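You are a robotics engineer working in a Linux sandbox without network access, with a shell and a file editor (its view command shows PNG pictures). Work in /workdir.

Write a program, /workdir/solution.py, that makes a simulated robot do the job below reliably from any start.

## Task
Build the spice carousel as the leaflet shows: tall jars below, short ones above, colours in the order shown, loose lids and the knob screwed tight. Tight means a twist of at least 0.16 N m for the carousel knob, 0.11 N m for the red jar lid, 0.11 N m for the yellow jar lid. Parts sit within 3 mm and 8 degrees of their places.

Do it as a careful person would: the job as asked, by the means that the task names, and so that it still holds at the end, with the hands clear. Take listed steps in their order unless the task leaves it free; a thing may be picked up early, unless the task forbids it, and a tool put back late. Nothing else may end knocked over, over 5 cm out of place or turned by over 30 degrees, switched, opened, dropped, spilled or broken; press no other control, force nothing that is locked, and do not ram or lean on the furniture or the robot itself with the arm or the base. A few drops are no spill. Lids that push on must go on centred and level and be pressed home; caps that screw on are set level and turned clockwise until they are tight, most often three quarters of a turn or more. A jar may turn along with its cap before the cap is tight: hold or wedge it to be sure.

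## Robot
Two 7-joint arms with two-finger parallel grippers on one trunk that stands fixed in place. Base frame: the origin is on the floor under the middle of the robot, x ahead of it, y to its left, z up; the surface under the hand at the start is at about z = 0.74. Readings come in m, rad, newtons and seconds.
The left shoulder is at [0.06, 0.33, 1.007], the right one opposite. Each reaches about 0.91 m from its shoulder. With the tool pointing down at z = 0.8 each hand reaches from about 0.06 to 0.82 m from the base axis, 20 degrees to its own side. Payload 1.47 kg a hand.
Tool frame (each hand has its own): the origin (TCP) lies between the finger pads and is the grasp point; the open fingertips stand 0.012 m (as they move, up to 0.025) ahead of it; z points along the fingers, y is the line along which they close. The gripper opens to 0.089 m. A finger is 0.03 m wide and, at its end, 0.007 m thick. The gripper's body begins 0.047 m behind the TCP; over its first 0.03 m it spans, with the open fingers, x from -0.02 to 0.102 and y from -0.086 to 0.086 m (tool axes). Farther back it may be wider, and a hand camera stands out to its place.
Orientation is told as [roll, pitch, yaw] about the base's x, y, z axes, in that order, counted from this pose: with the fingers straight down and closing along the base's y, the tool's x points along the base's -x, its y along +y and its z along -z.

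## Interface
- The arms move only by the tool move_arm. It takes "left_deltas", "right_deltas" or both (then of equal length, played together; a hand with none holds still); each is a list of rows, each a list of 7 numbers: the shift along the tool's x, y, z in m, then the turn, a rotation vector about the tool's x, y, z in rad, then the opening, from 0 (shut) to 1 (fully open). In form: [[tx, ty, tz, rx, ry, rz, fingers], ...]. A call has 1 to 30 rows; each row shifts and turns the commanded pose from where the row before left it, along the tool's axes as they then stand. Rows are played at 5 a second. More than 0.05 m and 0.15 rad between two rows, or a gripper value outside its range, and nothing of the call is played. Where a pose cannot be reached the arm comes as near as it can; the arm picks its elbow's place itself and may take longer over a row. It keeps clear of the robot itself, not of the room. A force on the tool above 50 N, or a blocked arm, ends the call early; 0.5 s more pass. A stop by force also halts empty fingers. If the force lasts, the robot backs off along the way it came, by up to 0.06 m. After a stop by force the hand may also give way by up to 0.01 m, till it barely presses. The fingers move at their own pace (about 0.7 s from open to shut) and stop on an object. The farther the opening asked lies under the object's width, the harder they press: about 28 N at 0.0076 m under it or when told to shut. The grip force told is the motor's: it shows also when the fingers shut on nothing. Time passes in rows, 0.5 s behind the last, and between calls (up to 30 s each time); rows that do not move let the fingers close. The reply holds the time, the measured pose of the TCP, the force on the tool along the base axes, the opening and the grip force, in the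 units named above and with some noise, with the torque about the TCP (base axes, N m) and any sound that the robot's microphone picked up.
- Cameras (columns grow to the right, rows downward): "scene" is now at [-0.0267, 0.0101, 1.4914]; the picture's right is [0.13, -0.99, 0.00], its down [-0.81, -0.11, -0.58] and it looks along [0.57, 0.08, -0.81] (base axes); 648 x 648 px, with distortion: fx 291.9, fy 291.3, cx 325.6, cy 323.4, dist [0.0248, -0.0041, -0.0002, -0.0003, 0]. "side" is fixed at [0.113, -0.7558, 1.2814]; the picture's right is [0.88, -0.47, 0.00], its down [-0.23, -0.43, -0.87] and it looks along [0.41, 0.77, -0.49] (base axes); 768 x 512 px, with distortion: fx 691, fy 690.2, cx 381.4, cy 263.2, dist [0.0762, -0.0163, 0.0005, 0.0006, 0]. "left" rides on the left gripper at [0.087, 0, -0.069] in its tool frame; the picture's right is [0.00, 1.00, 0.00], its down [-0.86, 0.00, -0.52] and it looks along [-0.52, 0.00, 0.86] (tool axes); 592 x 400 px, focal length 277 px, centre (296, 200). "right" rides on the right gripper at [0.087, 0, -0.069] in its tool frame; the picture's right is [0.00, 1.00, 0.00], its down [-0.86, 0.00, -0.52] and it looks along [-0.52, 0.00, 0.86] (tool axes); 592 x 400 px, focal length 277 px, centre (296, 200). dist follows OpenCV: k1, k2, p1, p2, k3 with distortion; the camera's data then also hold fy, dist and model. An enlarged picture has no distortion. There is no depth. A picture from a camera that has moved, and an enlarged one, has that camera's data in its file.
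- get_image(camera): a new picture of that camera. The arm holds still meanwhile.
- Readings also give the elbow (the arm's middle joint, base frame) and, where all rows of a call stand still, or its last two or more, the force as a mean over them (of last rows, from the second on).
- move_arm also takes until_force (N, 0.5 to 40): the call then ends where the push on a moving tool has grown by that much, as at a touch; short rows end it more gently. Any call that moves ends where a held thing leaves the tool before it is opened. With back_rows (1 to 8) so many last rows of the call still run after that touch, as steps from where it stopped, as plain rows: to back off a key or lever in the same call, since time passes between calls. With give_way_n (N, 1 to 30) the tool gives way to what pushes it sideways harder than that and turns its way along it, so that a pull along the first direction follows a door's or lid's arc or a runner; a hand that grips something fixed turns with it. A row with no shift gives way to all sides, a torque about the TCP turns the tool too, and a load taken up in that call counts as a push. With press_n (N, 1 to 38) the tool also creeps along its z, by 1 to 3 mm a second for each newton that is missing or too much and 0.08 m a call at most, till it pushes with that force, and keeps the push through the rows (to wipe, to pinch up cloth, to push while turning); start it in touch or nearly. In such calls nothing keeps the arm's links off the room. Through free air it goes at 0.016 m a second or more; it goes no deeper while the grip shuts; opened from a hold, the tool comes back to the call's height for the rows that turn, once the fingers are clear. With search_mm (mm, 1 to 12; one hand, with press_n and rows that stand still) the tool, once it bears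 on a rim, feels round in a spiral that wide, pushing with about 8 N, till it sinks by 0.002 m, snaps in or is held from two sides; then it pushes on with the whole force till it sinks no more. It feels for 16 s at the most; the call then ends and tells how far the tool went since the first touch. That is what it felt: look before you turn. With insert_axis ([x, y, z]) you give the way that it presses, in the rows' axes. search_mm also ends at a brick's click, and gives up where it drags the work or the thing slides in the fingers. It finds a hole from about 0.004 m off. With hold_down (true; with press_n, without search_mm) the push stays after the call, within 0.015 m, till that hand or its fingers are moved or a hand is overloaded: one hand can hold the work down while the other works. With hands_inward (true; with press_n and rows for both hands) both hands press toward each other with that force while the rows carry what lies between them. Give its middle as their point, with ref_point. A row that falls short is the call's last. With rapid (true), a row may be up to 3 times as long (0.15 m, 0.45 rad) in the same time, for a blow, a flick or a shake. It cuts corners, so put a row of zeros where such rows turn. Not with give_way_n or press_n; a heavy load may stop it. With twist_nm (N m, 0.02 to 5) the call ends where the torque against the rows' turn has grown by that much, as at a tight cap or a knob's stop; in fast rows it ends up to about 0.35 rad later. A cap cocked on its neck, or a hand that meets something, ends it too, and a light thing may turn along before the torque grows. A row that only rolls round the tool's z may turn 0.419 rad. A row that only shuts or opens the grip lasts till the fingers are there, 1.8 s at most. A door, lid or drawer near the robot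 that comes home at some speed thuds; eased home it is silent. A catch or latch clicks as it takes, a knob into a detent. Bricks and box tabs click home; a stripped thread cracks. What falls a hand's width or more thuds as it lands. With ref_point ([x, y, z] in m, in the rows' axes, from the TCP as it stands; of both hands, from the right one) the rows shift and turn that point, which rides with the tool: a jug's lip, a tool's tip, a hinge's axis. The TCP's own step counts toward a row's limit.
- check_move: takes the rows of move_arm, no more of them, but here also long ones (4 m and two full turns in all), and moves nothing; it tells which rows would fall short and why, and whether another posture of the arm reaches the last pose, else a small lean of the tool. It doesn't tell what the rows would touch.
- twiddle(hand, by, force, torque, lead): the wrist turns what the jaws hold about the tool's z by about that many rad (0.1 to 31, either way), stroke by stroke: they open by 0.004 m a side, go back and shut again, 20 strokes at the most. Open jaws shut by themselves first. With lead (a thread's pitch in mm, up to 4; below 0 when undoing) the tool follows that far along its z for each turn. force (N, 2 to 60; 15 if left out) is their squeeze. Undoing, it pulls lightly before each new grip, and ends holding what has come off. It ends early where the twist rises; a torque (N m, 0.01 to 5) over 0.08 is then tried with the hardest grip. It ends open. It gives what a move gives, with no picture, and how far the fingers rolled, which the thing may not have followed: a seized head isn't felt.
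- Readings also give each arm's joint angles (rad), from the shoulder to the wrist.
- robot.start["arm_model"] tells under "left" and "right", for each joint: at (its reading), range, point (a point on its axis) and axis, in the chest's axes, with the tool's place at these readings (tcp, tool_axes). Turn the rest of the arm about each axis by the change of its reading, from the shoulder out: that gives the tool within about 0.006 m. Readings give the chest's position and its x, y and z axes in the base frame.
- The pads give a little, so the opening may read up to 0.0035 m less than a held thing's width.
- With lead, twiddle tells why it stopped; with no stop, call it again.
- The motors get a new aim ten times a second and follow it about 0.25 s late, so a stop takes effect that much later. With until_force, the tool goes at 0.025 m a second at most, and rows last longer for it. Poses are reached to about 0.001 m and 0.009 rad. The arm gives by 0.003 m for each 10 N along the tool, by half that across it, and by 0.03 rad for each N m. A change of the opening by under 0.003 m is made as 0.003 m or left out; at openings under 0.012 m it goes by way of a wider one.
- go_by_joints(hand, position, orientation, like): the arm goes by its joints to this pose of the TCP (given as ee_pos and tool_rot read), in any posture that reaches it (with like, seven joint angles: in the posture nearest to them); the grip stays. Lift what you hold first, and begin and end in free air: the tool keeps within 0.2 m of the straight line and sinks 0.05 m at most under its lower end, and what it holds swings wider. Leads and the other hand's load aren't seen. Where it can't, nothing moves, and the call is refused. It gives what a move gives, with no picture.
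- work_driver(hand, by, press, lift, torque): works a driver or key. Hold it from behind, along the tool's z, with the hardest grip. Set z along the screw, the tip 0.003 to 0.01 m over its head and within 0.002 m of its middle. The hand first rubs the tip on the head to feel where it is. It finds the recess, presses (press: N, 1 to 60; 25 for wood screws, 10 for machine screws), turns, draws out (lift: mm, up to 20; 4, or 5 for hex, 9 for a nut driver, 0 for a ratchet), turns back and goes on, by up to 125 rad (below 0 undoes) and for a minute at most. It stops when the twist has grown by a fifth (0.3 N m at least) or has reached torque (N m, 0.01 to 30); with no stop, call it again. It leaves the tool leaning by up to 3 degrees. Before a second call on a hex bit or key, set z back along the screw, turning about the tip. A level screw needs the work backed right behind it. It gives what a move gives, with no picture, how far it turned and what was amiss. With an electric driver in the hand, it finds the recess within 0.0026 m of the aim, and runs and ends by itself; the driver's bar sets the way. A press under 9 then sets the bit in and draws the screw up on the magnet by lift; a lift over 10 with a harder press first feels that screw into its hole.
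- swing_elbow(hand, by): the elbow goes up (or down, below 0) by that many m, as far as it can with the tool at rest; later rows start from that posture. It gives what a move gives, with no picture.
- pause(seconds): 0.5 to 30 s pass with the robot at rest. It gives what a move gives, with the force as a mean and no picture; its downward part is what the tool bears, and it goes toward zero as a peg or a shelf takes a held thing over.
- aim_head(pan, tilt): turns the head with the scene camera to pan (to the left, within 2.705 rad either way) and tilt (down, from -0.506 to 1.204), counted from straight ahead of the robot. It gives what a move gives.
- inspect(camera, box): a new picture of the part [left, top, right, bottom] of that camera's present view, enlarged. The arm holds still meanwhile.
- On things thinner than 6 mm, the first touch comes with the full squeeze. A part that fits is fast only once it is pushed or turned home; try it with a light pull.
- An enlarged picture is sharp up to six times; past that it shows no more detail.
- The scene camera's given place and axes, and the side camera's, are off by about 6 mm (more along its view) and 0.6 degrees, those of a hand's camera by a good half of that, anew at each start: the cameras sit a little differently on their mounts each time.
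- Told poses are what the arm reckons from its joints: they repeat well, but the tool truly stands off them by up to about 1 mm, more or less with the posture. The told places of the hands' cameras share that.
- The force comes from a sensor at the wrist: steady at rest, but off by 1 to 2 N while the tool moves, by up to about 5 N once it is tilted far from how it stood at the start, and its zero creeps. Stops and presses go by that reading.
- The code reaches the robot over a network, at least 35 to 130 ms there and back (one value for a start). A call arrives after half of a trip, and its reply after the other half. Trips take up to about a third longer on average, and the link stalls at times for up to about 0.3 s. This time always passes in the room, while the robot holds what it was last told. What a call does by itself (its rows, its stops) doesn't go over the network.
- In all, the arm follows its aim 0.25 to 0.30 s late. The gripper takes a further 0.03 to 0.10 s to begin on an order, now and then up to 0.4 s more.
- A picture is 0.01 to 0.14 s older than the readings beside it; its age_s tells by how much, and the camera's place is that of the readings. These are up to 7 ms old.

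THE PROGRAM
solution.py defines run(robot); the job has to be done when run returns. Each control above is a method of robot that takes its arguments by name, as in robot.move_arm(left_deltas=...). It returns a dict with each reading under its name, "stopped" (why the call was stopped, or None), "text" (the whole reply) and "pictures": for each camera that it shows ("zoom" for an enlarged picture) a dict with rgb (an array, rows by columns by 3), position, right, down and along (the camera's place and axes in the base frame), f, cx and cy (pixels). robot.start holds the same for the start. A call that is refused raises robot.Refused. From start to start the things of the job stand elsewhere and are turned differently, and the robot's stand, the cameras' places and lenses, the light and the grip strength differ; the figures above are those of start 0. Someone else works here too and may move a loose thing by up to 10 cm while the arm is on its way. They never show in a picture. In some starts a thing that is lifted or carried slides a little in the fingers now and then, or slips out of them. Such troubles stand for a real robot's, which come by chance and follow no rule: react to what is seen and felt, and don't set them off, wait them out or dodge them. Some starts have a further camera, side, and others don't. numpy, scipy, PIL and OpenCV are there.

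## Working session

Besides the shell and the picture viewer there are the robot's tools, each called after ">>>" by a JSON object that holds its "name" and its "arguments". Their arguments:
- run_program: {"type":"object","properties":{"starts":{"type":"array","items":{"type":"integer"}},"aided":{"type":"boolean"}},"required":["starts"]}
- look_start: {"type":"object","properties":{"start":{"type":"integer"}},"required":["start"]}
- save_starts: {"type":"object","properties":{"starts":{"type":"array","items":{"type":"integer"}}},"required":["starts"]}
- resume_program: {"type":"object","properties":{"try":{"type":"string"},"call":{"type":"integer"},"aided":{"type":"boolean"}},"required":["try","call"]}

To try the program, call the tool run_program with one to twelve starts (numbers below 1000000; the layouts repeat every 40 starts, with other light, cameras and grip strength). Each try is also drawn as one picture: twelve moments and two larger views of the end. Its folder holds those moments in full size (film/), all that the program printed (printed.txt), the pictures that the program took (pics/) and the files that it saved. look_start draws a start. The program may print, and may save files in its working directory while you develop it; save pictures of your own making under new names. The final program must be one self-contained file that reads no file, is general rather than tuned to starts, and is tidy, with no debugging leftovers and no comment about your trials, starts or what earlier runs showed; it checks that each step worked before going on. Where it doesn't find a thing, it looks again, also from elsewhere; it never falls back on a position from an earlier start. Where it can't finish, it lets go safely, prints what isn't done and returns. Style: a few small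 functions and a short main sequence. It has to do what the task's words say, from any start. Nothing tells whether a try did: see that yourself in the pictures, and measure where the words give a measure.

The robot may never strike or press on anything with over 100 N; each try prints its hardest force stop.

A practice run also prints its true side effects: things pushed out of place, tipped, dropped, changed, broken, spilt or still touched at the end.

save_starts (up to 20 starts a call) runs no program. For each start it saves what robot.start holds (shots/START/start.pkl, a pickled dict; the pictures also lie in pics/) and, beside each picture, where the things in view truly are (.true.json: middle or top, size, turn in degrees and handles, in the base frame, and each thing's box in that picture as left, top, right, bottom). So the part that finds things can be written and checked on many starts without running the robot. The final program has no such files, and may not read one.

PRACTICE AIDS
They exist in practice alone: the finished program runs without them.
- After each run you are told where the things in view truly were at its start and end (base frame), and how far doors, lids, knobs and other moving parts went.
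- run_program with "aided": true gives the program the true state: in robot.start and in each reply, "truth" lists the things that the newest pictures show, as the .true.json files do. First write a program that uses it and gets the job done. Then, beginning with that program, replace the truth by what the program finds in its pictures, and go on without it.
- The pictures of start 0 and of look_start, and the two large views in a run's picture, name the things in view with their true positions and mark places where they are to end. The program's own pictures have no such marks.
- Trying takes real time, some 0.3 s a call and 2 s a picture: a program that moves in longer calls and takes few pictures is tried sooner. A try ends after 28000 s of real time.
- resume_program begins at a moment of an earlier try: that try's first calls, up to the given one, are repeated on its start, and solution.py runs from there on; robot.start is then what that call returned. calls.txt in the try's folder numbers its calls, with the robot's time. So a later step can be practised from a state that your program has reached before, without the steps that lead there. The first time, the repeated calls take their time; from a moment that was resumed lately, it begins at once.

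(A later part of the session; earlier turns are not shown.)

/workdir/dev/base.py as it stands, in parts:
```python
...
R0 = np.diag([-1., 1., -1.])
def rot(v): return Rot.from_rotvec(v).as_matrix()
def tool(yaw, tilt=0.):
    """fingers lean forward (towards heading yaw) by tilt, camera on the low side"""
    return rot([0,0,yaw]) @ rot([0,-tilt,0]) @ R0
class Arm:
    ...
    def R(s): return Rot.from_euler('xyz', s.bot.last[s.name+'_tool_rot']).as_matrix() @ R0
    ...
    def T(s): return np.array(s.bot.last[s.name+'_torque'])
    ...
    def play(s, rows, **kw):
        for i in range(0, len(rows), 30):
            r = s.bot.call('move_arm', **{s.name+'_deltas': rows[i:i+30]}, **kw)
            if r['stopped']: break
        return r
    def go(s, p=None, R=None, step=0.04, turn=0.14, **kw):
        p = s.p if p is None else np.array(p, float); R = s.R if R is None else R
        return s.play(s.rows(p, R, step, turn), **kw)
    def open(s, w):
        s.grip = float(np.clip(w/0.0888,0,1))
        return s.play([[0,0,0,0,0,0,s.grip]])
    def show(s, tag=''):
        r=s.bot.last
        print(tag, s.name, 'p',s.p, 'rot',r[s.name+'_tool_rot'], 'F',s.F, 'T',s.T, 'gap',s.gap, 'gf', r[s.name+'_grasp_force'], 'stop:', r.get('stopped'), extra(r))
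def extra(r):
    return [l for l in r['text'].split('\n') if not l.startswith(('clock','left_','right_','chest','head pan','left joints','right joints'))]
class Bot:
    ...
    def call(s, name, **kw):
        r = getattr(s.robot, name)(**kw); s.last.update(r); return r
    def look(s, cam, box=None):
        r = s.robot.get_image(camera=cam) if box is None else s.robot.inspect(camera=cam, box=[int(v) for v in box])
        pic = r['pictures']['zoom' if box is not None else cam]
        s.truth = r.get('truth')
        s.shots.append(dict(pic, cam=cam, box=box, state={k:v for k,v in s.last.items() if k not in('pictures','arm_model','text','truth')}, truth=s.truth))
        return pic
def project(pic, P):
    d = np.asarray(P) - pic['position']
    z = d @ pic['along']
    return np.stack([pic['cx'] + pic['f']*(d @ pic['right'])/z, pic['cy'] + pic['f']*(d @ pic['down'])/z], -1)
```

View /workdir/dev/a.png

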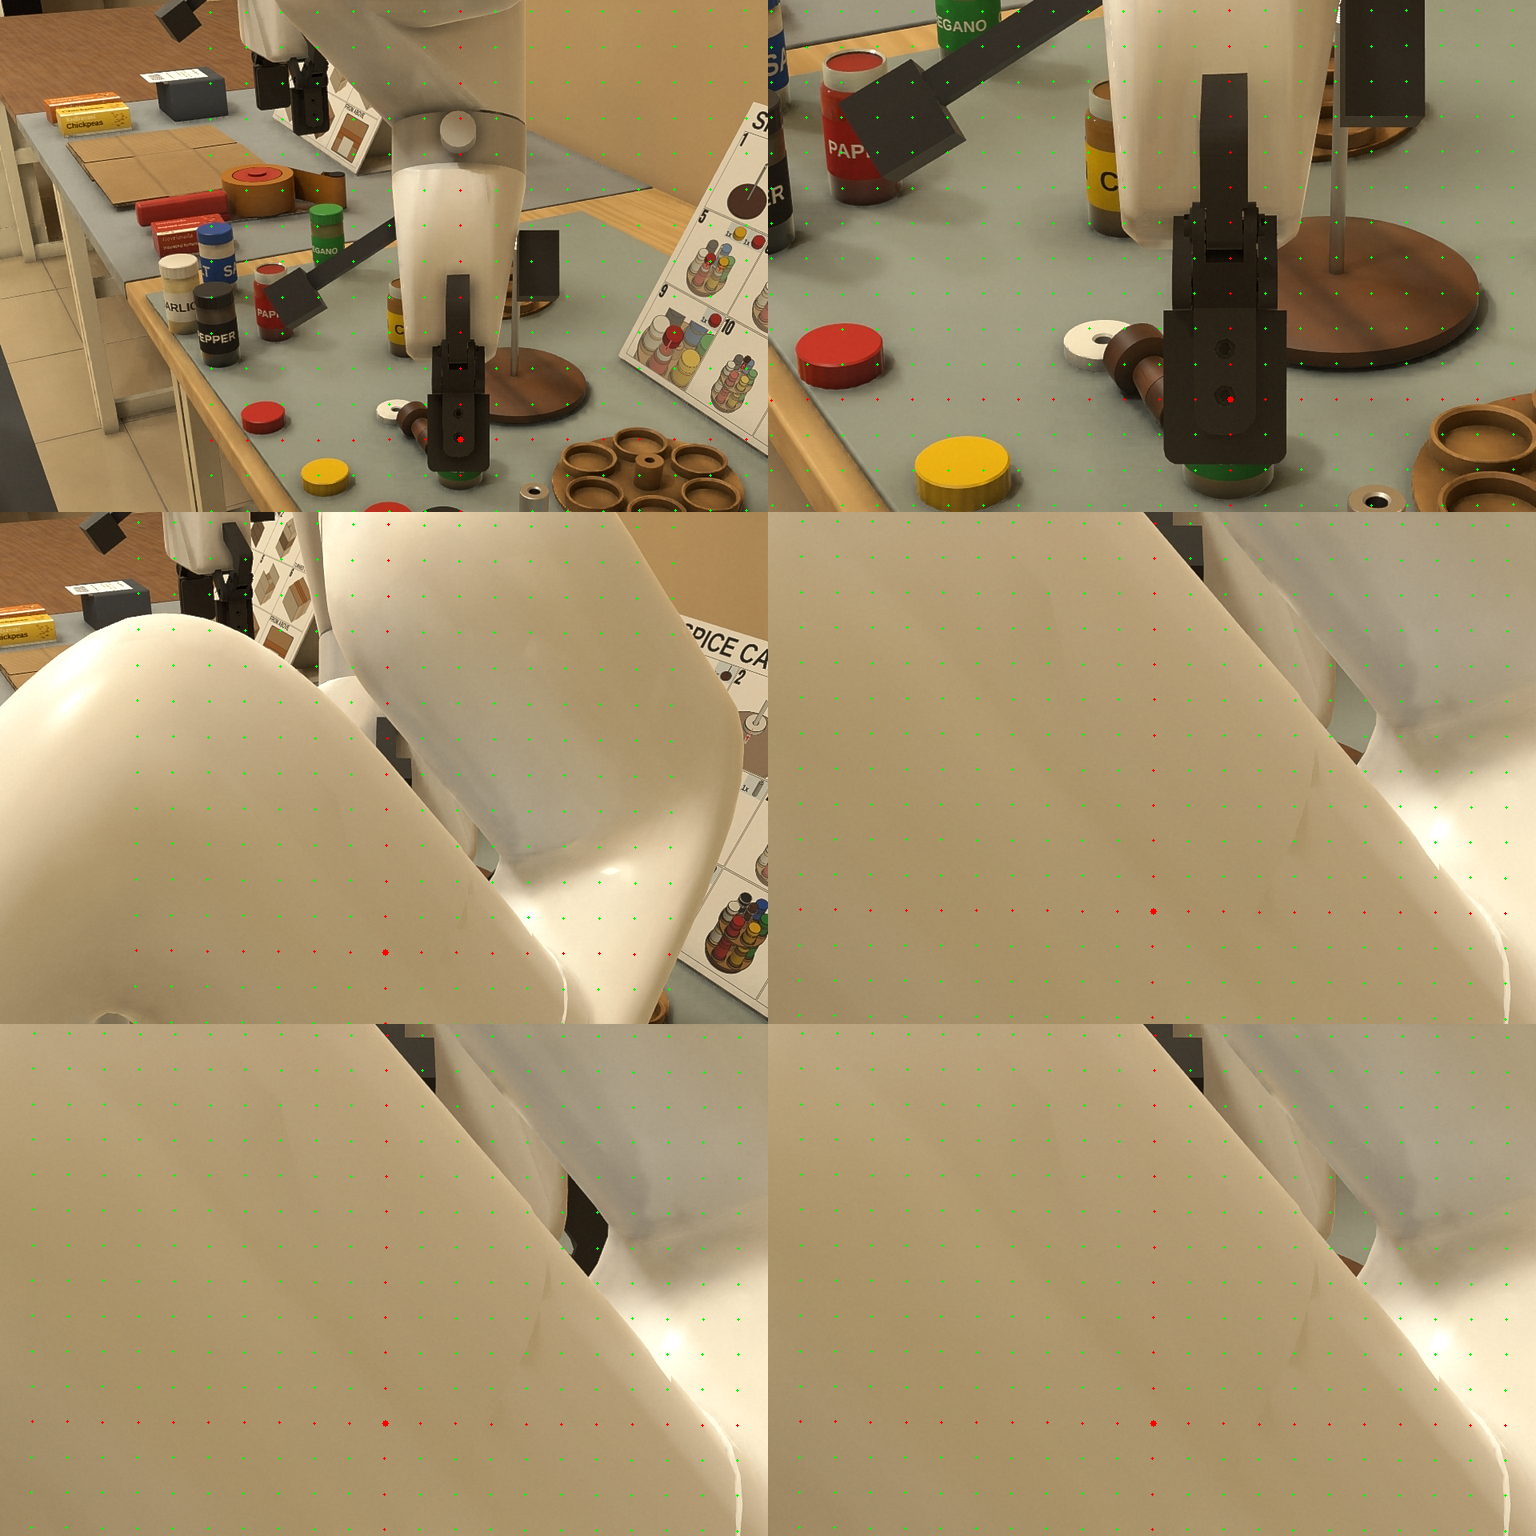

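```bash
cd /workdir; cat > dev/e1.py <<'EOF'
def run(robot):
    b=Bot(robot); A=b.left; B=b.right
    side=robot.start['pictures']['side']
    B.go([0.25,-0.25,1.1],tool(0.0))
    B.go([0.22,-0.20,1.1],tool(0.0))
    c=np.array([0.50,0.0,1.0])
    v=c-side['position']; v/=np.linalg.norm(v)
    z=side['down']-v*(v@side['down']); z/=np.linalg.norm(z)
    Rx=np.column_stack([-v, np.cross(z,-v), z])
    A.go(c,Rx); A.show()
    u=project(side,c)
    for w in (0.0888,0.05,0.043,0.023,0.0):
        A.open(w); A.show()
        b.look('side',[u[0]-96,u[1]-100,u[0]+96,u[1]+28])
    A.open(0.0888)
    A.go([0.4,0.3,1.05],tool(0))
    # close-ups
    for P,h,d in (([0.637,-0.126,0.76],0.12,0.11),([0.489,-0.17,0.80],0.07,0.05),([0.579,-0.289,0.78],0.08,0.05),([0.493,0.055,0.755],0.12,0.07),([0.624,0.089,0.91],0.05,0.02)):
        P=np.array(P); R=tool(0.0)
        B.go([*B.p[:2],1.02]); 
        p=P+[0.087-0.6*(h+0.069),0,h]
        B.go([*p[:2],1.02],R); B.go(p,R); B.show()
        pic=b.look('right')
        u=project(pic,P); s=pic['f']*d/np.linalg.norm(P-pic['position'])
        b.look('right',[u[0]-s*1.48,u[1]-s,u[0]+s*1.48,u[1]+s])
        print([t['name'] for t in b.truth])
    pickle.dump(b.shots,open('shots_e1.pkl','wb'))
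EOF
cat dev/base.py dev/e1.py > solution.py
```

```text
(no output)
```

>>> {"name": "run_program", "arguments": {"starts": [0], "aided": true}}

```text
start 0: the program ran to its end; ended at 41 s after 40 calls; force stops 0; side effects: none; picture: runs/006_start0/film.png
truly, at the start (base frame, m): carousel foot middle [0.624, 0.089, 0.831], turned -89.0 degrees; glide ring middle [0.493, 0.097, 0.75], turned -4.0 degrees; spacer sleeve middle [0.489, -0.17, 0.781], turned -43.0 degrees; carousel tray middle [0.725, 0.326, 0.761], turned 62.0 degrees; paprika jar middle [0.449, 0.333, 0.787], turned 84.0 degrees; cumin jar middle [0.566, 0.226, 0.787], turned -80.0 degrees; oregano jar middle [0.576, 0.486, 0.788], turned -152.0 degrees; salt jar middle [0.429, 0.483, 0.788], turned -24.0 degrees; pepper jar middle [0.374, 0.3, 0.788], turned -123.0 degrees; garlic jar middle [0.362, 0.399, 0.788], turned -132.0 degrees; carousel tray middle [0.637, -0.126, 0.761], turned -89.0 degrees; chili jar middle [0.579, -0.289, 0.772], turned -140.0 degrees; turmeric jar middle [0.387, -0.243, 0.773], turned -52.0 degrees; coriander jar middle [0.495, -0.033, 0.773], turned -116.0 degrees; thyme jar middle [0.488, -0.268, 0.773], turned -148.0 degrees; cloves jar middle [0.417, -0.154, 0.773], turned 133.0 degrees
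truly, at the end (base frame, m): carousel foot middle [0.624, 0.089, 0.831], turned -89.0 degrees; glide ring middle [0.493, 0.097, 0.75], turned -4.0 degrees; spacer sleeve middle [0.489, -0.17, 0.781], turned -43.0 degrees; carousel tray middle [0.725, 0.326, 0.761], turned 62.0 degrees; paprika jar middle [0.449, 0.333, 0.787], turned 84.0 degrees; cumin jar middle [0.566, 0.226, 0.787], turned -80.0 degrees; oregano jar middle [0.576, 0.486, 0.788], turned -152.0 degrees; salt jar middle [0.429, 0.483, 0.788], turned -24.0 degrees; pepper jar middle [0.374, 0.3, 0.788], turned -123.0 degrees; garlic jar middle [0.362, 0.399, 0.788], turned -132.0 degrees; carousel tray middle [0.637, -0.126, 0.761], turned -89.0 degrees; chili jar middle [0.579, -0.289, 0.772], turned -140.0 degrees; turmeric jar middle [0.387, -0.243, 0.773], turned -52.0 degrees; coriander jar middle [0.495, -0.033, 0.773], turned -116.0 degrees; thyme jar middle [0.488, -0.268, 0.773], turned -148.0 degrees; cloves jar middle [0.417, -0.154, 0.773], turned 133.0 degrees
, 0.323, 1.096] F [ 0.6 -0.2  0.3] T [ 0.03  0.07 -0.03] gap 0.0501 gf 0.1 stop: None []
 left p [ 4.9960e-01 -5.0000e-04  1.0002e+00] rot [0.006, 0.323, 1.096] F [ 0.6 -0.4  0.2] T [ 0.05  0.06 -0.03] gap 0.0428 gf 0.0 stop: None []
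 left p [ 4.9960e-01 -5.0000e-04  1.0002e+00] rot [0.006, 0.323, 1.096] F [ 0.4 -0.4  0.3] T [ 0.06  0.03 -0.02] gap 0.0227 gf 0.0 stop: None []
 left p [ 4.9960e-01 -4.0000e-04  1.0002e+00] rot [0.006, 0.323, 1.096] F [ 0.5 -0.3  0.4] T [ 0.05  0.04 -0.02] gap 0.0 gf 22.6 stop: None []
 right p [ 0.6111 -0.1267  0.8798] rot [-0.001, 0.002, 0.0] F [-0.2  0.1 -0.3] T [-0.01 -0.03 -0.01] gap 0.0888 gf 0.1 stop: None []
['carousel foot', 'glide ring', 'spacer sleeve', 'carousel tray', 'paprika jar', 'cumin jar', 'oregano jar', 'salt jar', 'pepper jar', 'garlic jar', 'carousel tray', 'chili jar', 'turmeric jar', 'coriander jar', 'thyme jar', 'cloves jar']
 right p [ 0.4921 -0.1699  0.87  ] rot [0.0, 0.0, 0.0] F [ 0.  -0.1  0.4] T [ 0.02 -0.02  0.  ] gap 0.0888 gf 0.1 stop: None []
['carousel foot', 'glide ring', 'spacer sleeve', 'carousel tray', 'paprika jar', 'cumin jar', 'oregano jar', 'salt jar', 'pepper jar', 'garlic jar', 'carousel tray', 'chili jar', 'turmeric jar', 'coriander jar', 'thyme jar', 'cloves jar']
 right p [ 0.5764 -0.2882  0.8606] rot [-0.002, 0.002, -0.002] F [ 0.  -0.4  0.2] T [ 0.05 -0.01  0.  ] gap 0.0888 gf 0.0 stop: None []
['carousel foot', 'glide ring', 'spacer sleeve', 'carousel tray', 'paprika jar', 'cumin jar', 'oregano jar', 'salt jar', 'pepper jar', 'garlic jar', 'carousel tray', 'chili jar', 'turmeric jar', 'coriander jar', 'thyme jar', 'cloves jar']
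 right p [0.4667 0.0561 0.8759] rot [0.002, -0.002, 0.0] F [ 0.2 -0.2  0.1] T [ 0.04  0.02 -0.01] gap 0.0888 gf 0.0 stop: None []
['carousel foot', 'glide ring', 'spacer sleeve', 'carousel tray', 'paprika jar', 'cumin jar', 'oregano jar', 'salt jar', 'pepper jar', 'garlic jar', 'carousel tray', 'chili jar', 'turmeric jar', 'coriander jar', 'thyme jar', 'cloves jar']
 right p [0.5946 0.0796 1.0119] rot [-0.004, -0.003, 0.0] F [ 0.1 -0.2 -0.3] T [ 0.03 -0.01 -0.01] gap 0.0888 gf 0.1 stop: None ['right hand out of reach, approached as far as the arm can: row 1 (row 1: the arm is stretched; short by 0.03 m and 0.0 rad)']
['carousel foot', 'glide ring', 'spacer sleeve', 'carousel tray', 'paprika jar', 'cumin jar', 'oregano jar', 'salt jar', 'pepper jar', 'garlic jar', 'carousel tray', 'chili jar', 'turmeric jar', 'coriander jar', 'thyme jar', 'cloves jar']
```

```bash
cd /workdir; python3 - <<'EOF'
import cv2, numpy as np, pickle, glob, sys
sys.path.insert(0,'dev')
from base import *
S=pickle.load(open('runs/006_start0/shots_e1.pkl','rb'))
ims=[]
for i in (0,2,3,4):
    s=S[i]; im=cv2.convertScaleAbs(s['rgb'][...,::-1],alpha=1.3)
    p=np.array(s['state']['left_ee_pos']); R=Rot.from_euler('xyz',s['state']['left_tool_rot']).as_matrix()@R0
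    for k in range(-15,16):
        for l in range(-26,5):
            u=project(s,p+R[:,1]*k*0.01+R[:,2]*l*0.01)
            cv2.circle(im,tuple(np.round(u).astype(int)),3 if k==0 and l==0 else 1,(0,0,255) if k==0 or l==0 else (0,255,0),-1)
    ims.append(im)
cv2.imwrite('dev/a.png',np.vstack([np.hstack(ims[i:i+2]) for i in (0,2)]))
ims=[cv2.resize(S[i]['rgb'][...,::-1],(592,400)) for i in (5,6,8,10,12,14)]
cv2.imwrite('dev/b.png',np.vstack([np.hstack(ims[i:i+2]) for i in (0,2,4)]))
EOF
```

```text
(no output)
```

View /workdir/dev/a.png

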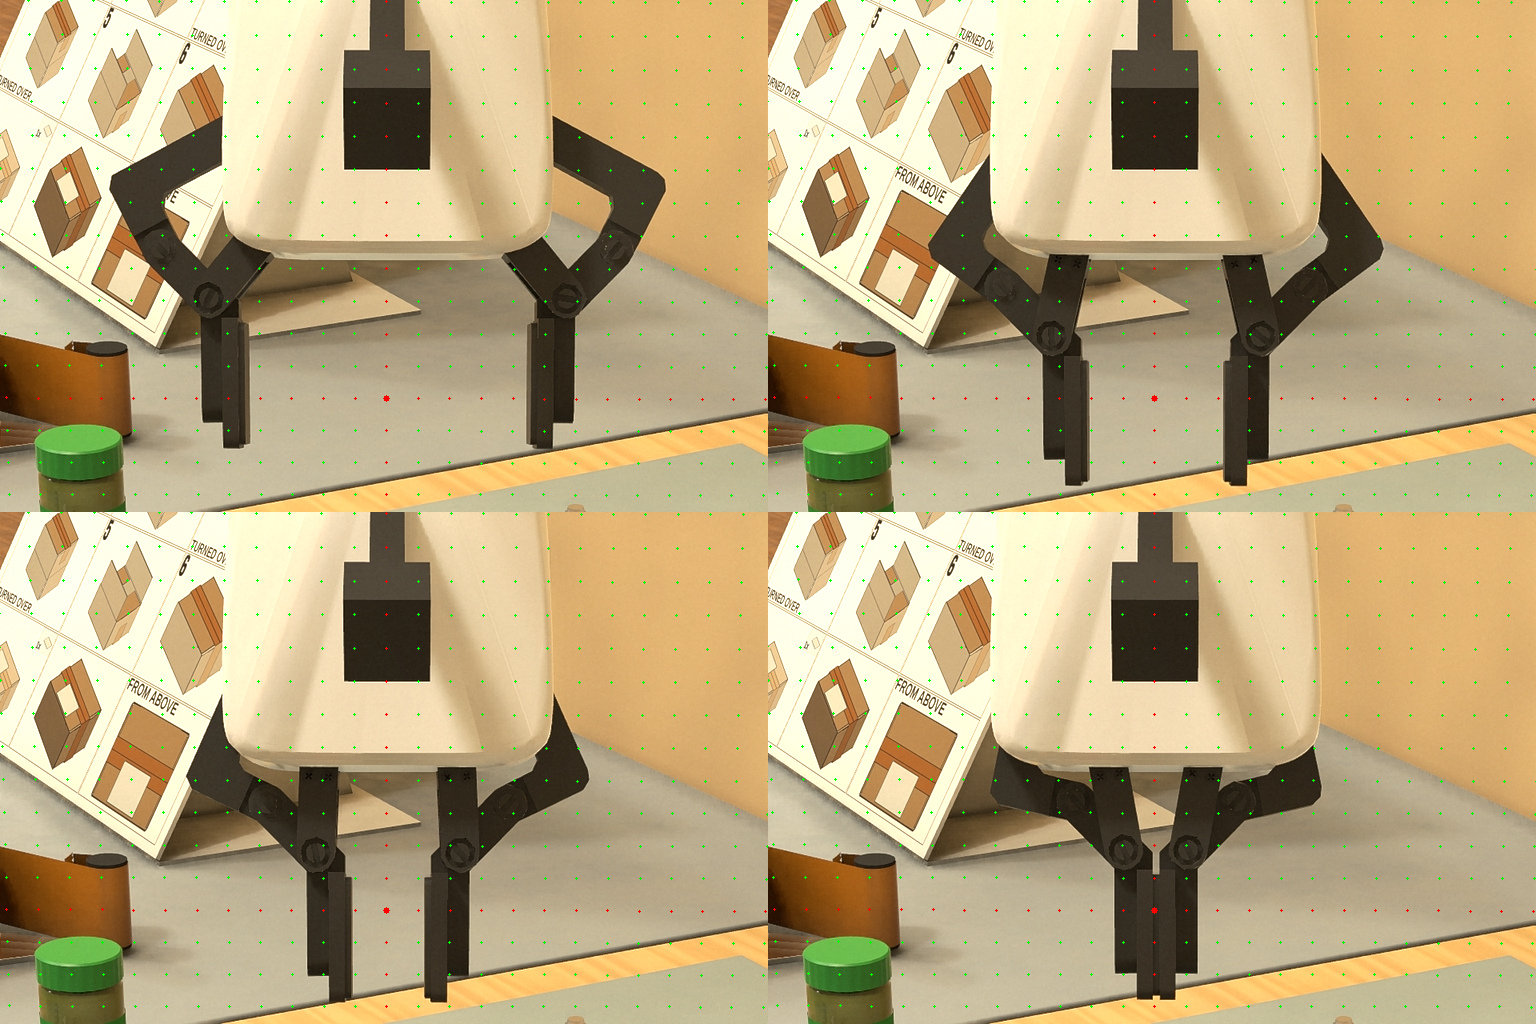

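View /workdir/dev/b.png

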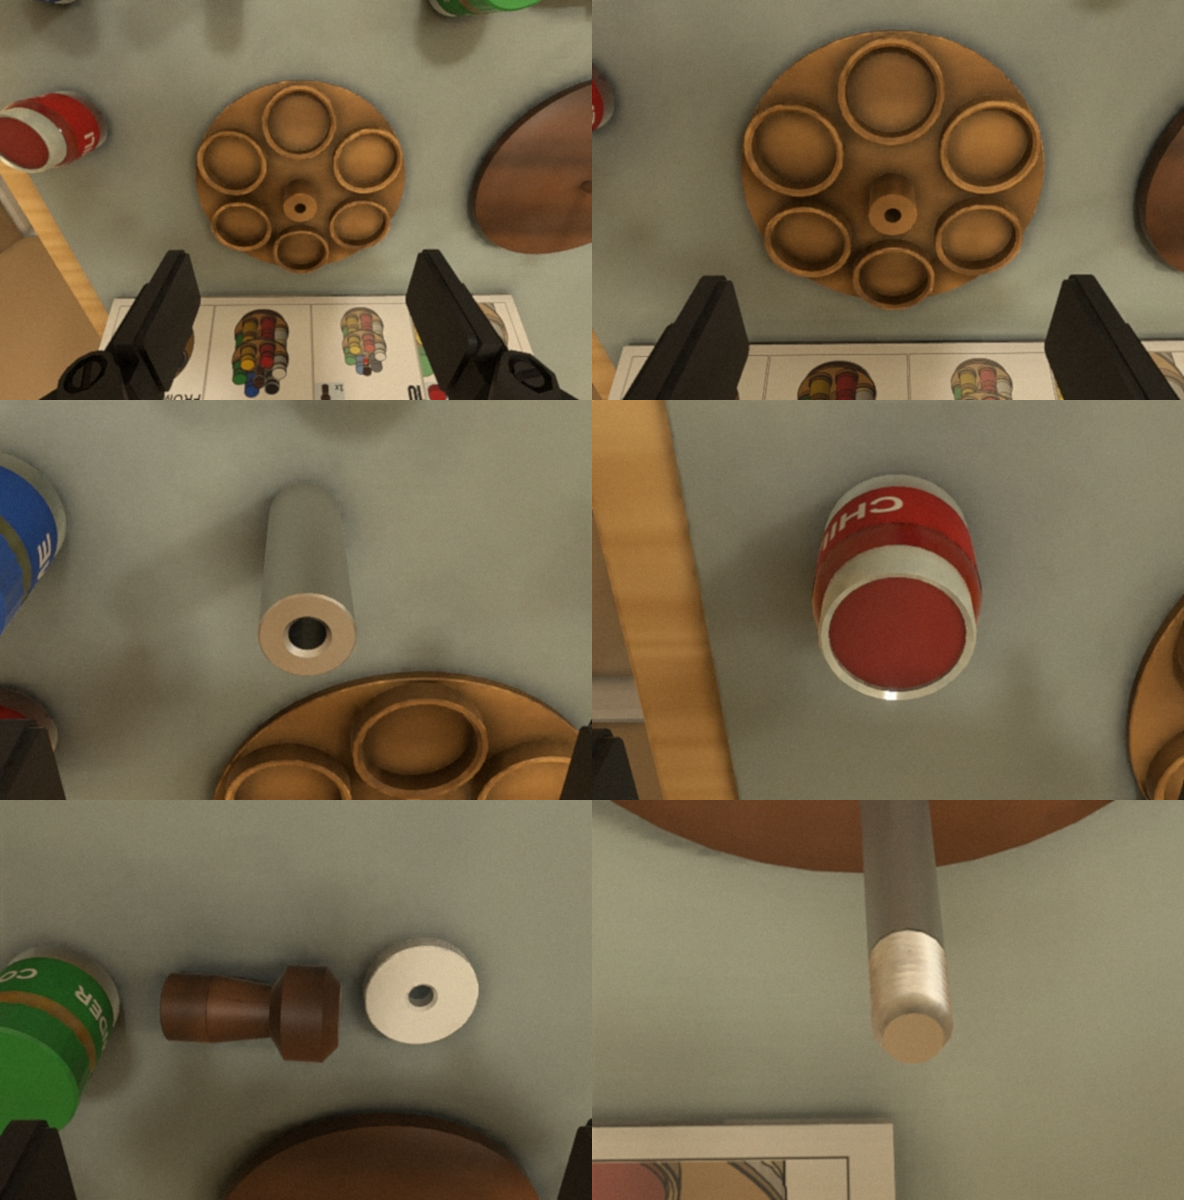

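```bash
cd /workdir
cat >> dev/base.py <<'EOF'
def att(yaw, tilt=0.):
    """camera stands towards azimuth yaw; fingers lean that way by tilt (camera up) or away (<0)"""
    return rot([0,0,yaw]) @ rot([0,-tilt,0]) @ np.diag([1.,-1.,-1.])
def path_rows(A, p, yaw, tilt, n=None):
    y0,t0=A.yaw,A.tilt; p0=A.p; p=np.array(p,float)
    if n is None: n=max(1,int(np.ceil(max(np.linalg.norm(p-p0)/0.04,np.hypot(yaw-y0,tilt-t0)/0.135))))
    rows=[]; Rp=A.R; pp=p0
    for i in range(1,n+1):
        R=att(y0+(yaw-y0)*i/n,t0+(tilt-t0)*i/n); q=p0+(p-p0)*i/n
        rows.append(list(map(float,[*(Rp.T@(q-pp)),*Rot.from_matrix(Rp.T@R).as_rotvec(),A.grip]))); Rp,pp=R,q
    A.yaw,A.tilt=yaw,tilt
    return rows
def fly(A,p,yaw,tilt,**kw): return A.play(path_rows(A,p,yaw,tilt),**kw)
EOF
cat > dev/e2.py <<'EOF'
def run(robot):
    b=Bot(robot); L,Rr=b.left,b.right
    L.yaw,L.tilt=-np.pi,0; Rr.yaw,Rr.tilt=np.pi,0
    for c in ('left','right'):
        b.shots.append(dict(robot.start['pictures'][c],cam=c,box=None,state={k:v for k,v in b.last.items() if k not in('pictures','arm_model','text','truth')}))
    def both(pl,yl,pr,yr,t,n):
        r=b.call('move_arm',left_deltas=path_rows(L,pl,yl,t,n),right_deltas=path_rows(Rr,pr,yr,t,n))
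        if extra(r) or r['stopped']: print(r['stopped'],extra(r))
    both([0.42,0.3,1.06],-2.6,[0.42,-0.3,1.06],2.6,0,10)
    both([0.50,0.50,1.05],0.35,[0.52,-0.05,1.05],0.45,0.6,28)
    b.look('left'); b.look('right')
    for c in ('left','right'): b.look(c,[148,200,444,400])
    L.grip=Rr.grip=0.15
    both([0.62,0.30,1.05],0,[0.62,-0.25,1.05],0,0.6,8)
    b.look('left'); b.look('right')
    for c in ('left','right'): b.look(c,[148,200,444,400])
    both([0.52,0.08,1.05],-0.45,[0.50,-0.45,1.05],-0.35,0.6,8)
    b.look('left'); b.look('right')
    for s in b.shots: s['rgb']=cv2.imencode('.png',s['rgb'])[1]
    pickle.dump(b.shots,open('survey.pkl','wb'))
EOF
cat dev/base.py dev/e2.py > solution.py; df -h /workdir | tail -1
```

```text
/dev/vda        252G  1.7G   80G   3% /
```

>>> {"name": "run_program", "arguments": {"starts": [0,3,24,13]}}

```text
start 0: the program ran to its end; ended at 14 s after 14 calls; force stops 0; side effects: none; picture: runs/007_start0/film.png
truly, at the start (base frame, m): carousel foot middle [0.624, 0.089, 0.831], turned -89.0 degrees; glide ring middle [0.493, 0.097, 0.75], turned -4.0 degrees; spacer sleeve middle [0.489, -0.17, 0.781], turned -43.0 degrees; carousel tray middle [0.725, 0.326, 0.761], turned 62.0 degrees; paprika jar middle [0.449, 0.333, 0.787], turned 84.0 degrees; cumin jar middle [0.566, 0.226, 0.787], turned -80.0 degrees; oregano jar middle [0.576, 0.486, 0.788], turned -152.0 degrees; salt jar middle [0.429, 0.483, 0.788], turned -24.0 degrees; pepper jar middle [0.374, 0.3, 0.788], turned -123.0 degrees; garlic jar middle [0.362, 0.399, 0.788], turned -132.0 degrees; carousel tray middle [0.637, -0.126, 0.761], turned -89.0 degrees; chili jar middle [0.579, -0.289, 0.772], turned -140.0 degrees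; turmeric jar middle [0.387, -0.243, 0.773], turned -52.0 degrees; coriander jar middle [0.495, -0.033, 0.773], turned -116.0 degrees; thyme jar middle [0.488, -0.268, 0.773], turned -148.0 degrees; cloves jar middle [0.417, -0.154, 0.773], turned 133.0 degrees
truly, at the end (base frame, m): carousel foot middle [0.624, 0.089, 0.831], turned -89.0 degrees; glide ring middle [0.493, 0.097, 0.75], turned -4.0 degrees; spacer sleeve middle [0.489, -0.17, 0.781], turned -43.0 degrees; carousel tray middle [0.725, 0.326, 0.761], turned 62.0 degrees; paprika jar middle [0.449, 0.333, 0.787], turned 84.0 degrees; cumin jar middle [0.566, 0.226, 0.787], turned -80.0 degrees; oregano jar middle [0.576, 0.486, 0.788], turned -152.0 degrees; salt jar middle [0.429, 0.483, 0.788], turned -24.0 degrees; pepper jar middle [0.374, 0.3, 0.788], turned -123.0 degrees; garlic jar middle [0.362, 0.399, 0.788], turned -132.0 degrees; carousel tray middle [0.637, -0.126, 0.761], turned -89.0 degrees; chili jar middle [0.579, -0.289, 0.772], turned -140.0 degrees; turmeric jar middle [0.387, -0.243, 0.773], turned -52.0 degrees; coriander jar middle [0.495, -0.033, 0.773], turned -116.0 degrees; thyme jar middle [0.488, -0.268, 0.773], turned -148.0 degrees; cloves jar middle [0.417, -0.154, 0.773], turned 133.0 degrees

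start 3: the program ran to its end; ended at 14 s after 14 calls; force stops 0; side effects: none; picture: runs/007_start3/film.png
truly, at the start (base frame, m): carousel foot middle [0.61, 0.053, 0.831], turned -90.0 degrees; glide ring middle [0.479, 0.234, 0.75], turned -96.0 degrees; spacer sleeve middle [0.596, 0.184, 0.781], turned 90.0 degrees; carousel tray middle [0.636, 0.355, 0.761], turned -16.0 degrees; paprika jar middle [0.489, 0.363, 0.787], turned -77.0 degrees; cumin jar middle [0.48, 0.173, 0.787], turned 95.0 degrees; oregano jar middle [0.368, 0.322, 0.788], turned -42.0 degrees; salt jar middle [0.673, 0.196, 0.788], turned -30.0 degrees; pepper jar middle [0.361, 0.203, 0.788], turned -79.0 degrees; garlic jar middle [0.432, 0.541, 0.778], turned 63.0 degrees; carousel tray middle [0.618, -0.176, 0.761], turned -84.0 degrees; chili jar middle [0.48, -0.147, 0.772], turned 95.0 degrees; turmeric jar middle [0.377, -0.362, 0.773], turned 105.0 degrees; coriander jar middle [0.48, -0.067, 0.773], turned -117.0 degrees; thyme jar middle [0.488, -0.4, 0.771], turned -121.0 degrees; cloves jar middle [0.38, -0.188, 0.773], turned 59.0 degrees
truly, at the end (base frame, m): carousel foot middle [0.61, 0.053, 0.831], turned -90.0 degrees; glide ring middle [0.479, 0.234, 0.75], turned -96.0 degrees; spacer sleeve middle [0.596, 0.184, 0.781], turned 90.0 degrees; carousel tray middle [0.636, 0.355, 0.761], turned -16.0 degrees; paprika jar middle [0.489, 0.363, 0.787], turned -77.0 degrees; cumin jar middle [0.48, 0.173, 0.787], turned 95.0 degrees; oregano jar middle [0.368, 0.322, 0.788], turned -42.0 degrees; salt jar middle [0.673, 0.196, 0.788], turned -30.0 degrees; pepper jar middle [0.361, 0.203, 0.788], turned -79.0 degrees; garlic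 jar middle [0.432, 0.541, 0.778], turned 63.0 degrees; carousel tray middle [0.618, -0.176, 0.761], turned -84.0 degrees; chili jar middle [0.48, -0.147, 0.772], turned 95.0 degrees; turmeric jar middle [0.377, -0.362, 0.773], turned 105.0 degrees; coriander jar middle [0.48, -0.067, 0.773], turned -117.0 degrees; thyme jar middle [0.488, -0.4, 0.771], turned -121.0 degrees; cloves jar middle [0.38, -0.188, 0.773], turned 59.0 degrees

start 24: the program ran to its end; ended at 14 s after 14 calls; force stops 0; side effects: none; picture: runs/007_start24/film.png
truly, at the start (base frame, m): carousel foot middle [0.735, 0.112, 0.831], turned -90.0 degrees; glide ring middle [0.593, 0.231, 0.75], turned -113.0 degrees; spacer sleeve middle [0.829, -0.082, 0.781], turned -81.0 degrees; carousel tray middle [0.746, 0.315, 0.761], turned -177.0 degrees; paprika jar middle [0.614, 0.367, 0.787], turned 163.0 degrees; cumin jar middle [0.526, 0.095, 0.787], turned 72.0 degrees; oregano jar middle [0.667, 0.449, 0.788], turned 84.0 degrees; salt jar middle [0.546, 0.527, 0.788], turned 89.0 degrees; pepper jar middle [0.644, 0.619, 0.761], turned 176.0 degrees; garlic jar middle [0.533, 0.363, 0.788], turned -30.0 degrees; carousel tray middle [0.759, -0.22, 0.761], turned -171.0 degrees; chili jar middle [0.607, -0.089, 0.772], turned 95.0 degrees; turmeric jar middle [0.488, -0.235, 0.773], turned 113.0 degrees; coriander jar middle [0.544, 0.022, 0.773], turned -133.0 degrees; thyme jar middle [0.619, -0.295, 0.773], turned 56.0 degrees; cloves jar middle [0.485, -0.132, 0.773], turned -136.0 degrees
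truly, at the end (base frame, m): carousel foot middle [0.735, 0.112, 0.831], turned -90.0 degrees; glide ring middle [0.593, 0.231, 0.75], turned -113.0 degrees; spacer sleeve middle [0.829, -0.082, 0.781], turned -81.0 degrees; carousel tray middle [0.746, 0.315, 0.761], turned -177.0 degrees; paprika jar middle [0.614, 0.367, 0.787], turned 163.0 degrees; cumin jar middle [0.526, 0.095, 0.787], turned 72.0 degrees; oregano jar middle [0.667, 0.449, 0.788], turned 84.0 degrees; salt jar middle [0.546, 0.527, 0.788], turned 89.0 degrees; pepper jar middle [0.644, 0.619, 0.761], turned 176.0 degrees; garlic jar middle [0.533, 0.363, 0.788], turned -30.0 degrees; carousel tray middle [0.759, -0.22, 0.761], turned -171.0 degrees; chili jar middle [0.607, -0.089, 0.772], turned 95.0 degrees; turmeric jar middle [0.488, -0.235, 0.773], turned 113.0 degrees; coriander jar middle [0.544, 0.022, 0.773], turned -133.0 degrees; thyme jar middle [0.619, -0.295, 0.773], turned 56.0 degrees; cloves jar middle [0.485, -0.132, 0.773], turned -136.0 degrees

start 13: the program ran to its end; ended at 15 s after 14 calls; force stops 0; side effects: none; picture: runs/007_start13/film.png
truly, at the start (base frame, m): carousel foot middle [0.772, -0.043, 0.831], turned -91.0 degrees; glide ring middle [0.522, 0.081, 0.75], turned -166.0 degrees; spacer sleeve middle [0.592, -0.138, 0.781], turned -17.0 degrees; carousel tray middle [0.866, 0.188, 0.761], turned -8.0 degrees; paprika jar middle [0.661, 0.338, 0.787], turned 126.0 degrees; cumin jar middle [0.644, 0.08, 0.787], turned 94.0 degrees; oregano jar middle [0.581, 0.446, 0.779], turned 37.0 degrees; salt jar middle [0.543, 0.279, 0.788], turned -164.0 degrees; pepper jar middle [0.748, 0.353, 0.788], turned -56.0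 degrees; garlic jar middle [0.537, 0.177, 0.788], turned -105.0 degrees; carousel tray middle [0.778, -0.258, 0.761], turned -91.0 degrees; chili jar middle [0.629, -0.192, 0.772], turned -94.0 degrees; turmeric jar middle [0.539, -0.393, 0.773], turned -33.0 degrees; coriander jar middle [0.702, -0.422, 0.773], turned 129.0 degrees; thyme jar middle [0.636, -0.4, 0.773], turned 94.0 degrees; cloves jar middle [0.558, -0.279, 0.773], turned 131.0 degrees
truly, at the end (base frame, m): carousel foot middle [0.772, -0.043, 0.831], turned -91.0 degrees; glide ring middle [0.522, 0.081, 0.75], turned -166.0 degrees; spacer sleeve middle [0.592, -0.138, 0.781], turned -17.0 degrees; carousel tray middle [0.866, 0.188, 0.761], turned -8.0 degrees; paprika jar middle [0.661, 0.338, 0.787], turned 126.0 degrees; cumin jar middle [0.644, 0.08, 0.787], turned 94.0 degrees; oregano jar middle [0.581, 0.446, 0.779], turned 37.0 degrees; salt jar middle [0.543, 0.279, 0.788], turned -164.0 degrees; pepper jar middle [0.748, 0.353, 0.788], turned -56.0 degrees; garlic jar middle [0.537, 0.177, 0.788], turned -105.0 degrees; carousel tray middle [0.778, -0.258, 0.761], turned -91.0 degrees; chili jar middle [0.629, -0.192, 0.772], turned -94.0 degrees; turmeric jar middle [0.539, -0.393, 0.773], turned -33.0 degrees; coriander jar middle [0.702, -0.422, 0.773], turned 129.0 degrees; thyme jar middle [0.636, -0.4, 0.773], turned 94.0 degrees; cloves jar middle [0.558, -0.279, 0.773], turned 131.0 degrees
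```

```bash
cd /workdir; python3 - <<'EOF'
import cv2, numpy as np, pickle
S=pickle.load(open('runs/007_start24/survey.pkl','rb'))
ims=[cv2.imdecode(S[i]['rgb'],1)[...,::-1] for i in (2,6,10,3,7,11,4,8,9)]
cv2.imwrite('dev/a.png',np.vstack([np.hstack(ims[i:i+3]) for i in (0,3,6)]))
import sys; sys.path.insert(0,'dev')
from base import *
for s in S:
    c=s['cam']; p=np.array(s['state'][c+'_ee_pos']); R=Rot.from_euler('xyz',s['state'][c+'_tool_rot']).as_matrix()@R0
    print(c,p,(R.T@(s['position']-p)).round(4),(R.T@s['along']).round(4),(R.T@s['right']).round(4),s['state'][c+'_joint angles'],s['f'],s['cx'],s['cy'])
EOF
```

```text
left [0.4943 0.242  0.9952] [ 0.0857  0.0002 -0.0689] [-5.180e-01 -1.000e-04  8.553e-01] [2.e-04 1.e+00 2.e-04] [0.611, -0.115, -0.393, 2.075, -0.047, 1.171, -2.904] 277.0 296.0 200.0
right [ 0.3795 -0.0961  1.0739] [ 0.0873  0.0003 -0.0693] [-5.17e-01 -2.00e-04  8.56e-01] [7.e-04 1.e+00 7.e-04] [0.84, -0.284, -0.176, 2.023, -0.051, 1.401, -2.464] 277.0 296.0 200.0
left [0.5    0.4994 1.05  ] [ 0.0869  0.0004 -0.0683] [-5.170e-01 -5.000e-04  8.561e-01] [-1.0000e-04  1.0001e+00  5.0000e-04] [-0.307, -0.421, -0.061, 2.457, -0.024, 0.503, 0.002] 277.0 296.0 200.0
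right [ 0.5204 -0.0503  1.0481] [ 0.0863 -0.0015 -0.0696] [-0.5145  0.0011  0.8576] [ 2.1e-03  1.0e+00 -1.0e-04] [0.377, -0.182, 0.175, 2.246, -0.077, 0.48, 0.168] 277.0 296.0 200.0
left [0.5    0.4994 1.05  ] [ 0.087   0.0006 -0.0682] [-5.171e-01 -7.000e-04  8.560e-01] [-5.e-04  1.e+00  4.e-04] [-0.307, -0.421, -0.061, 2.457, -0.024, 0.503, 0.002] 554.0 296.0 0.0
right [ 0.5204 -0.0503  1.0481] [ 0.0864 -0.0017 -0.0696] [-0.5143  0.0014  0.8577] [2.8e-03 1.0e+00 1.0e-04] [0.377, -0.182, 0.175, 2.246, -0.077, 0.48, 0.168] 554.0 296.0 0.0
left [0.6202 0.2996 1.0482] [ 0.0874  0.0003 -0.068 ] [-5.157e-01  2.000e-04  8.568e-01] [ 3.e-04  1.e+00 -1.e-04] [-0.115, -0.103, 0.173, 2.162, -0.042, 0.492, 0.087] 277.0 296.0 200.0
right [ 0.6202 -0.2496  1.0511] [ 0.0856 -0.0002 -0.0688] [-5.175e-01  6.000e-04  8.557e-01] [1.1e-03 1.0e+00 1.0e-04] [0.143, -0.089, 0.016, 2.145, -0.185, 0.496, 0.295] 277.0 296.0 200.0
left [0.6202 0.2996 1.0482] [ 0.0872  0.0001 -0.0682] [-5.150e-01  6.000e-04  8.572e-01] [ 6.e-04  1.e+00 -3.e-04] [-0.115, -0.103, 0.173, 2.162, -0.042, 0.492, 0.087] 554.0 296.0 0.0
right [ 0.6202 -0.2496  1.0511] [ 0.0856 -0.0005 -0.0689] [-5.173e-01  7.000e-04  8.558e-01] [1.4e-03 1.0e+00 1.0e-04] [0.143, -0.089, 0.016, 2.145, -0.185, 0.496, 0.295] 554.0 296.0 0.0
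left [0.5205 0.0811 1.0498] [ 0.0873  0.0008 -0.0685] [-5.160e-01  6.000e-04  8.567e-01] [-0.0016  1.     -0.0017] [0.15, -0.25, 0.34, 2.297, 0.098, 0.482, -0.014] 277.0 296.0 200.0
right [ 0.5002 -0.45    1.0502] [ 0.0859  0.0005 -0.0694] [-0.5166  0.0013  0.8562] [-0.0012  1.0001 -0.0022] [-0.044, -0.482, -0.197, 2.489, -0.284, 0.545, 0.3] 277.0 296.0 200.0
```

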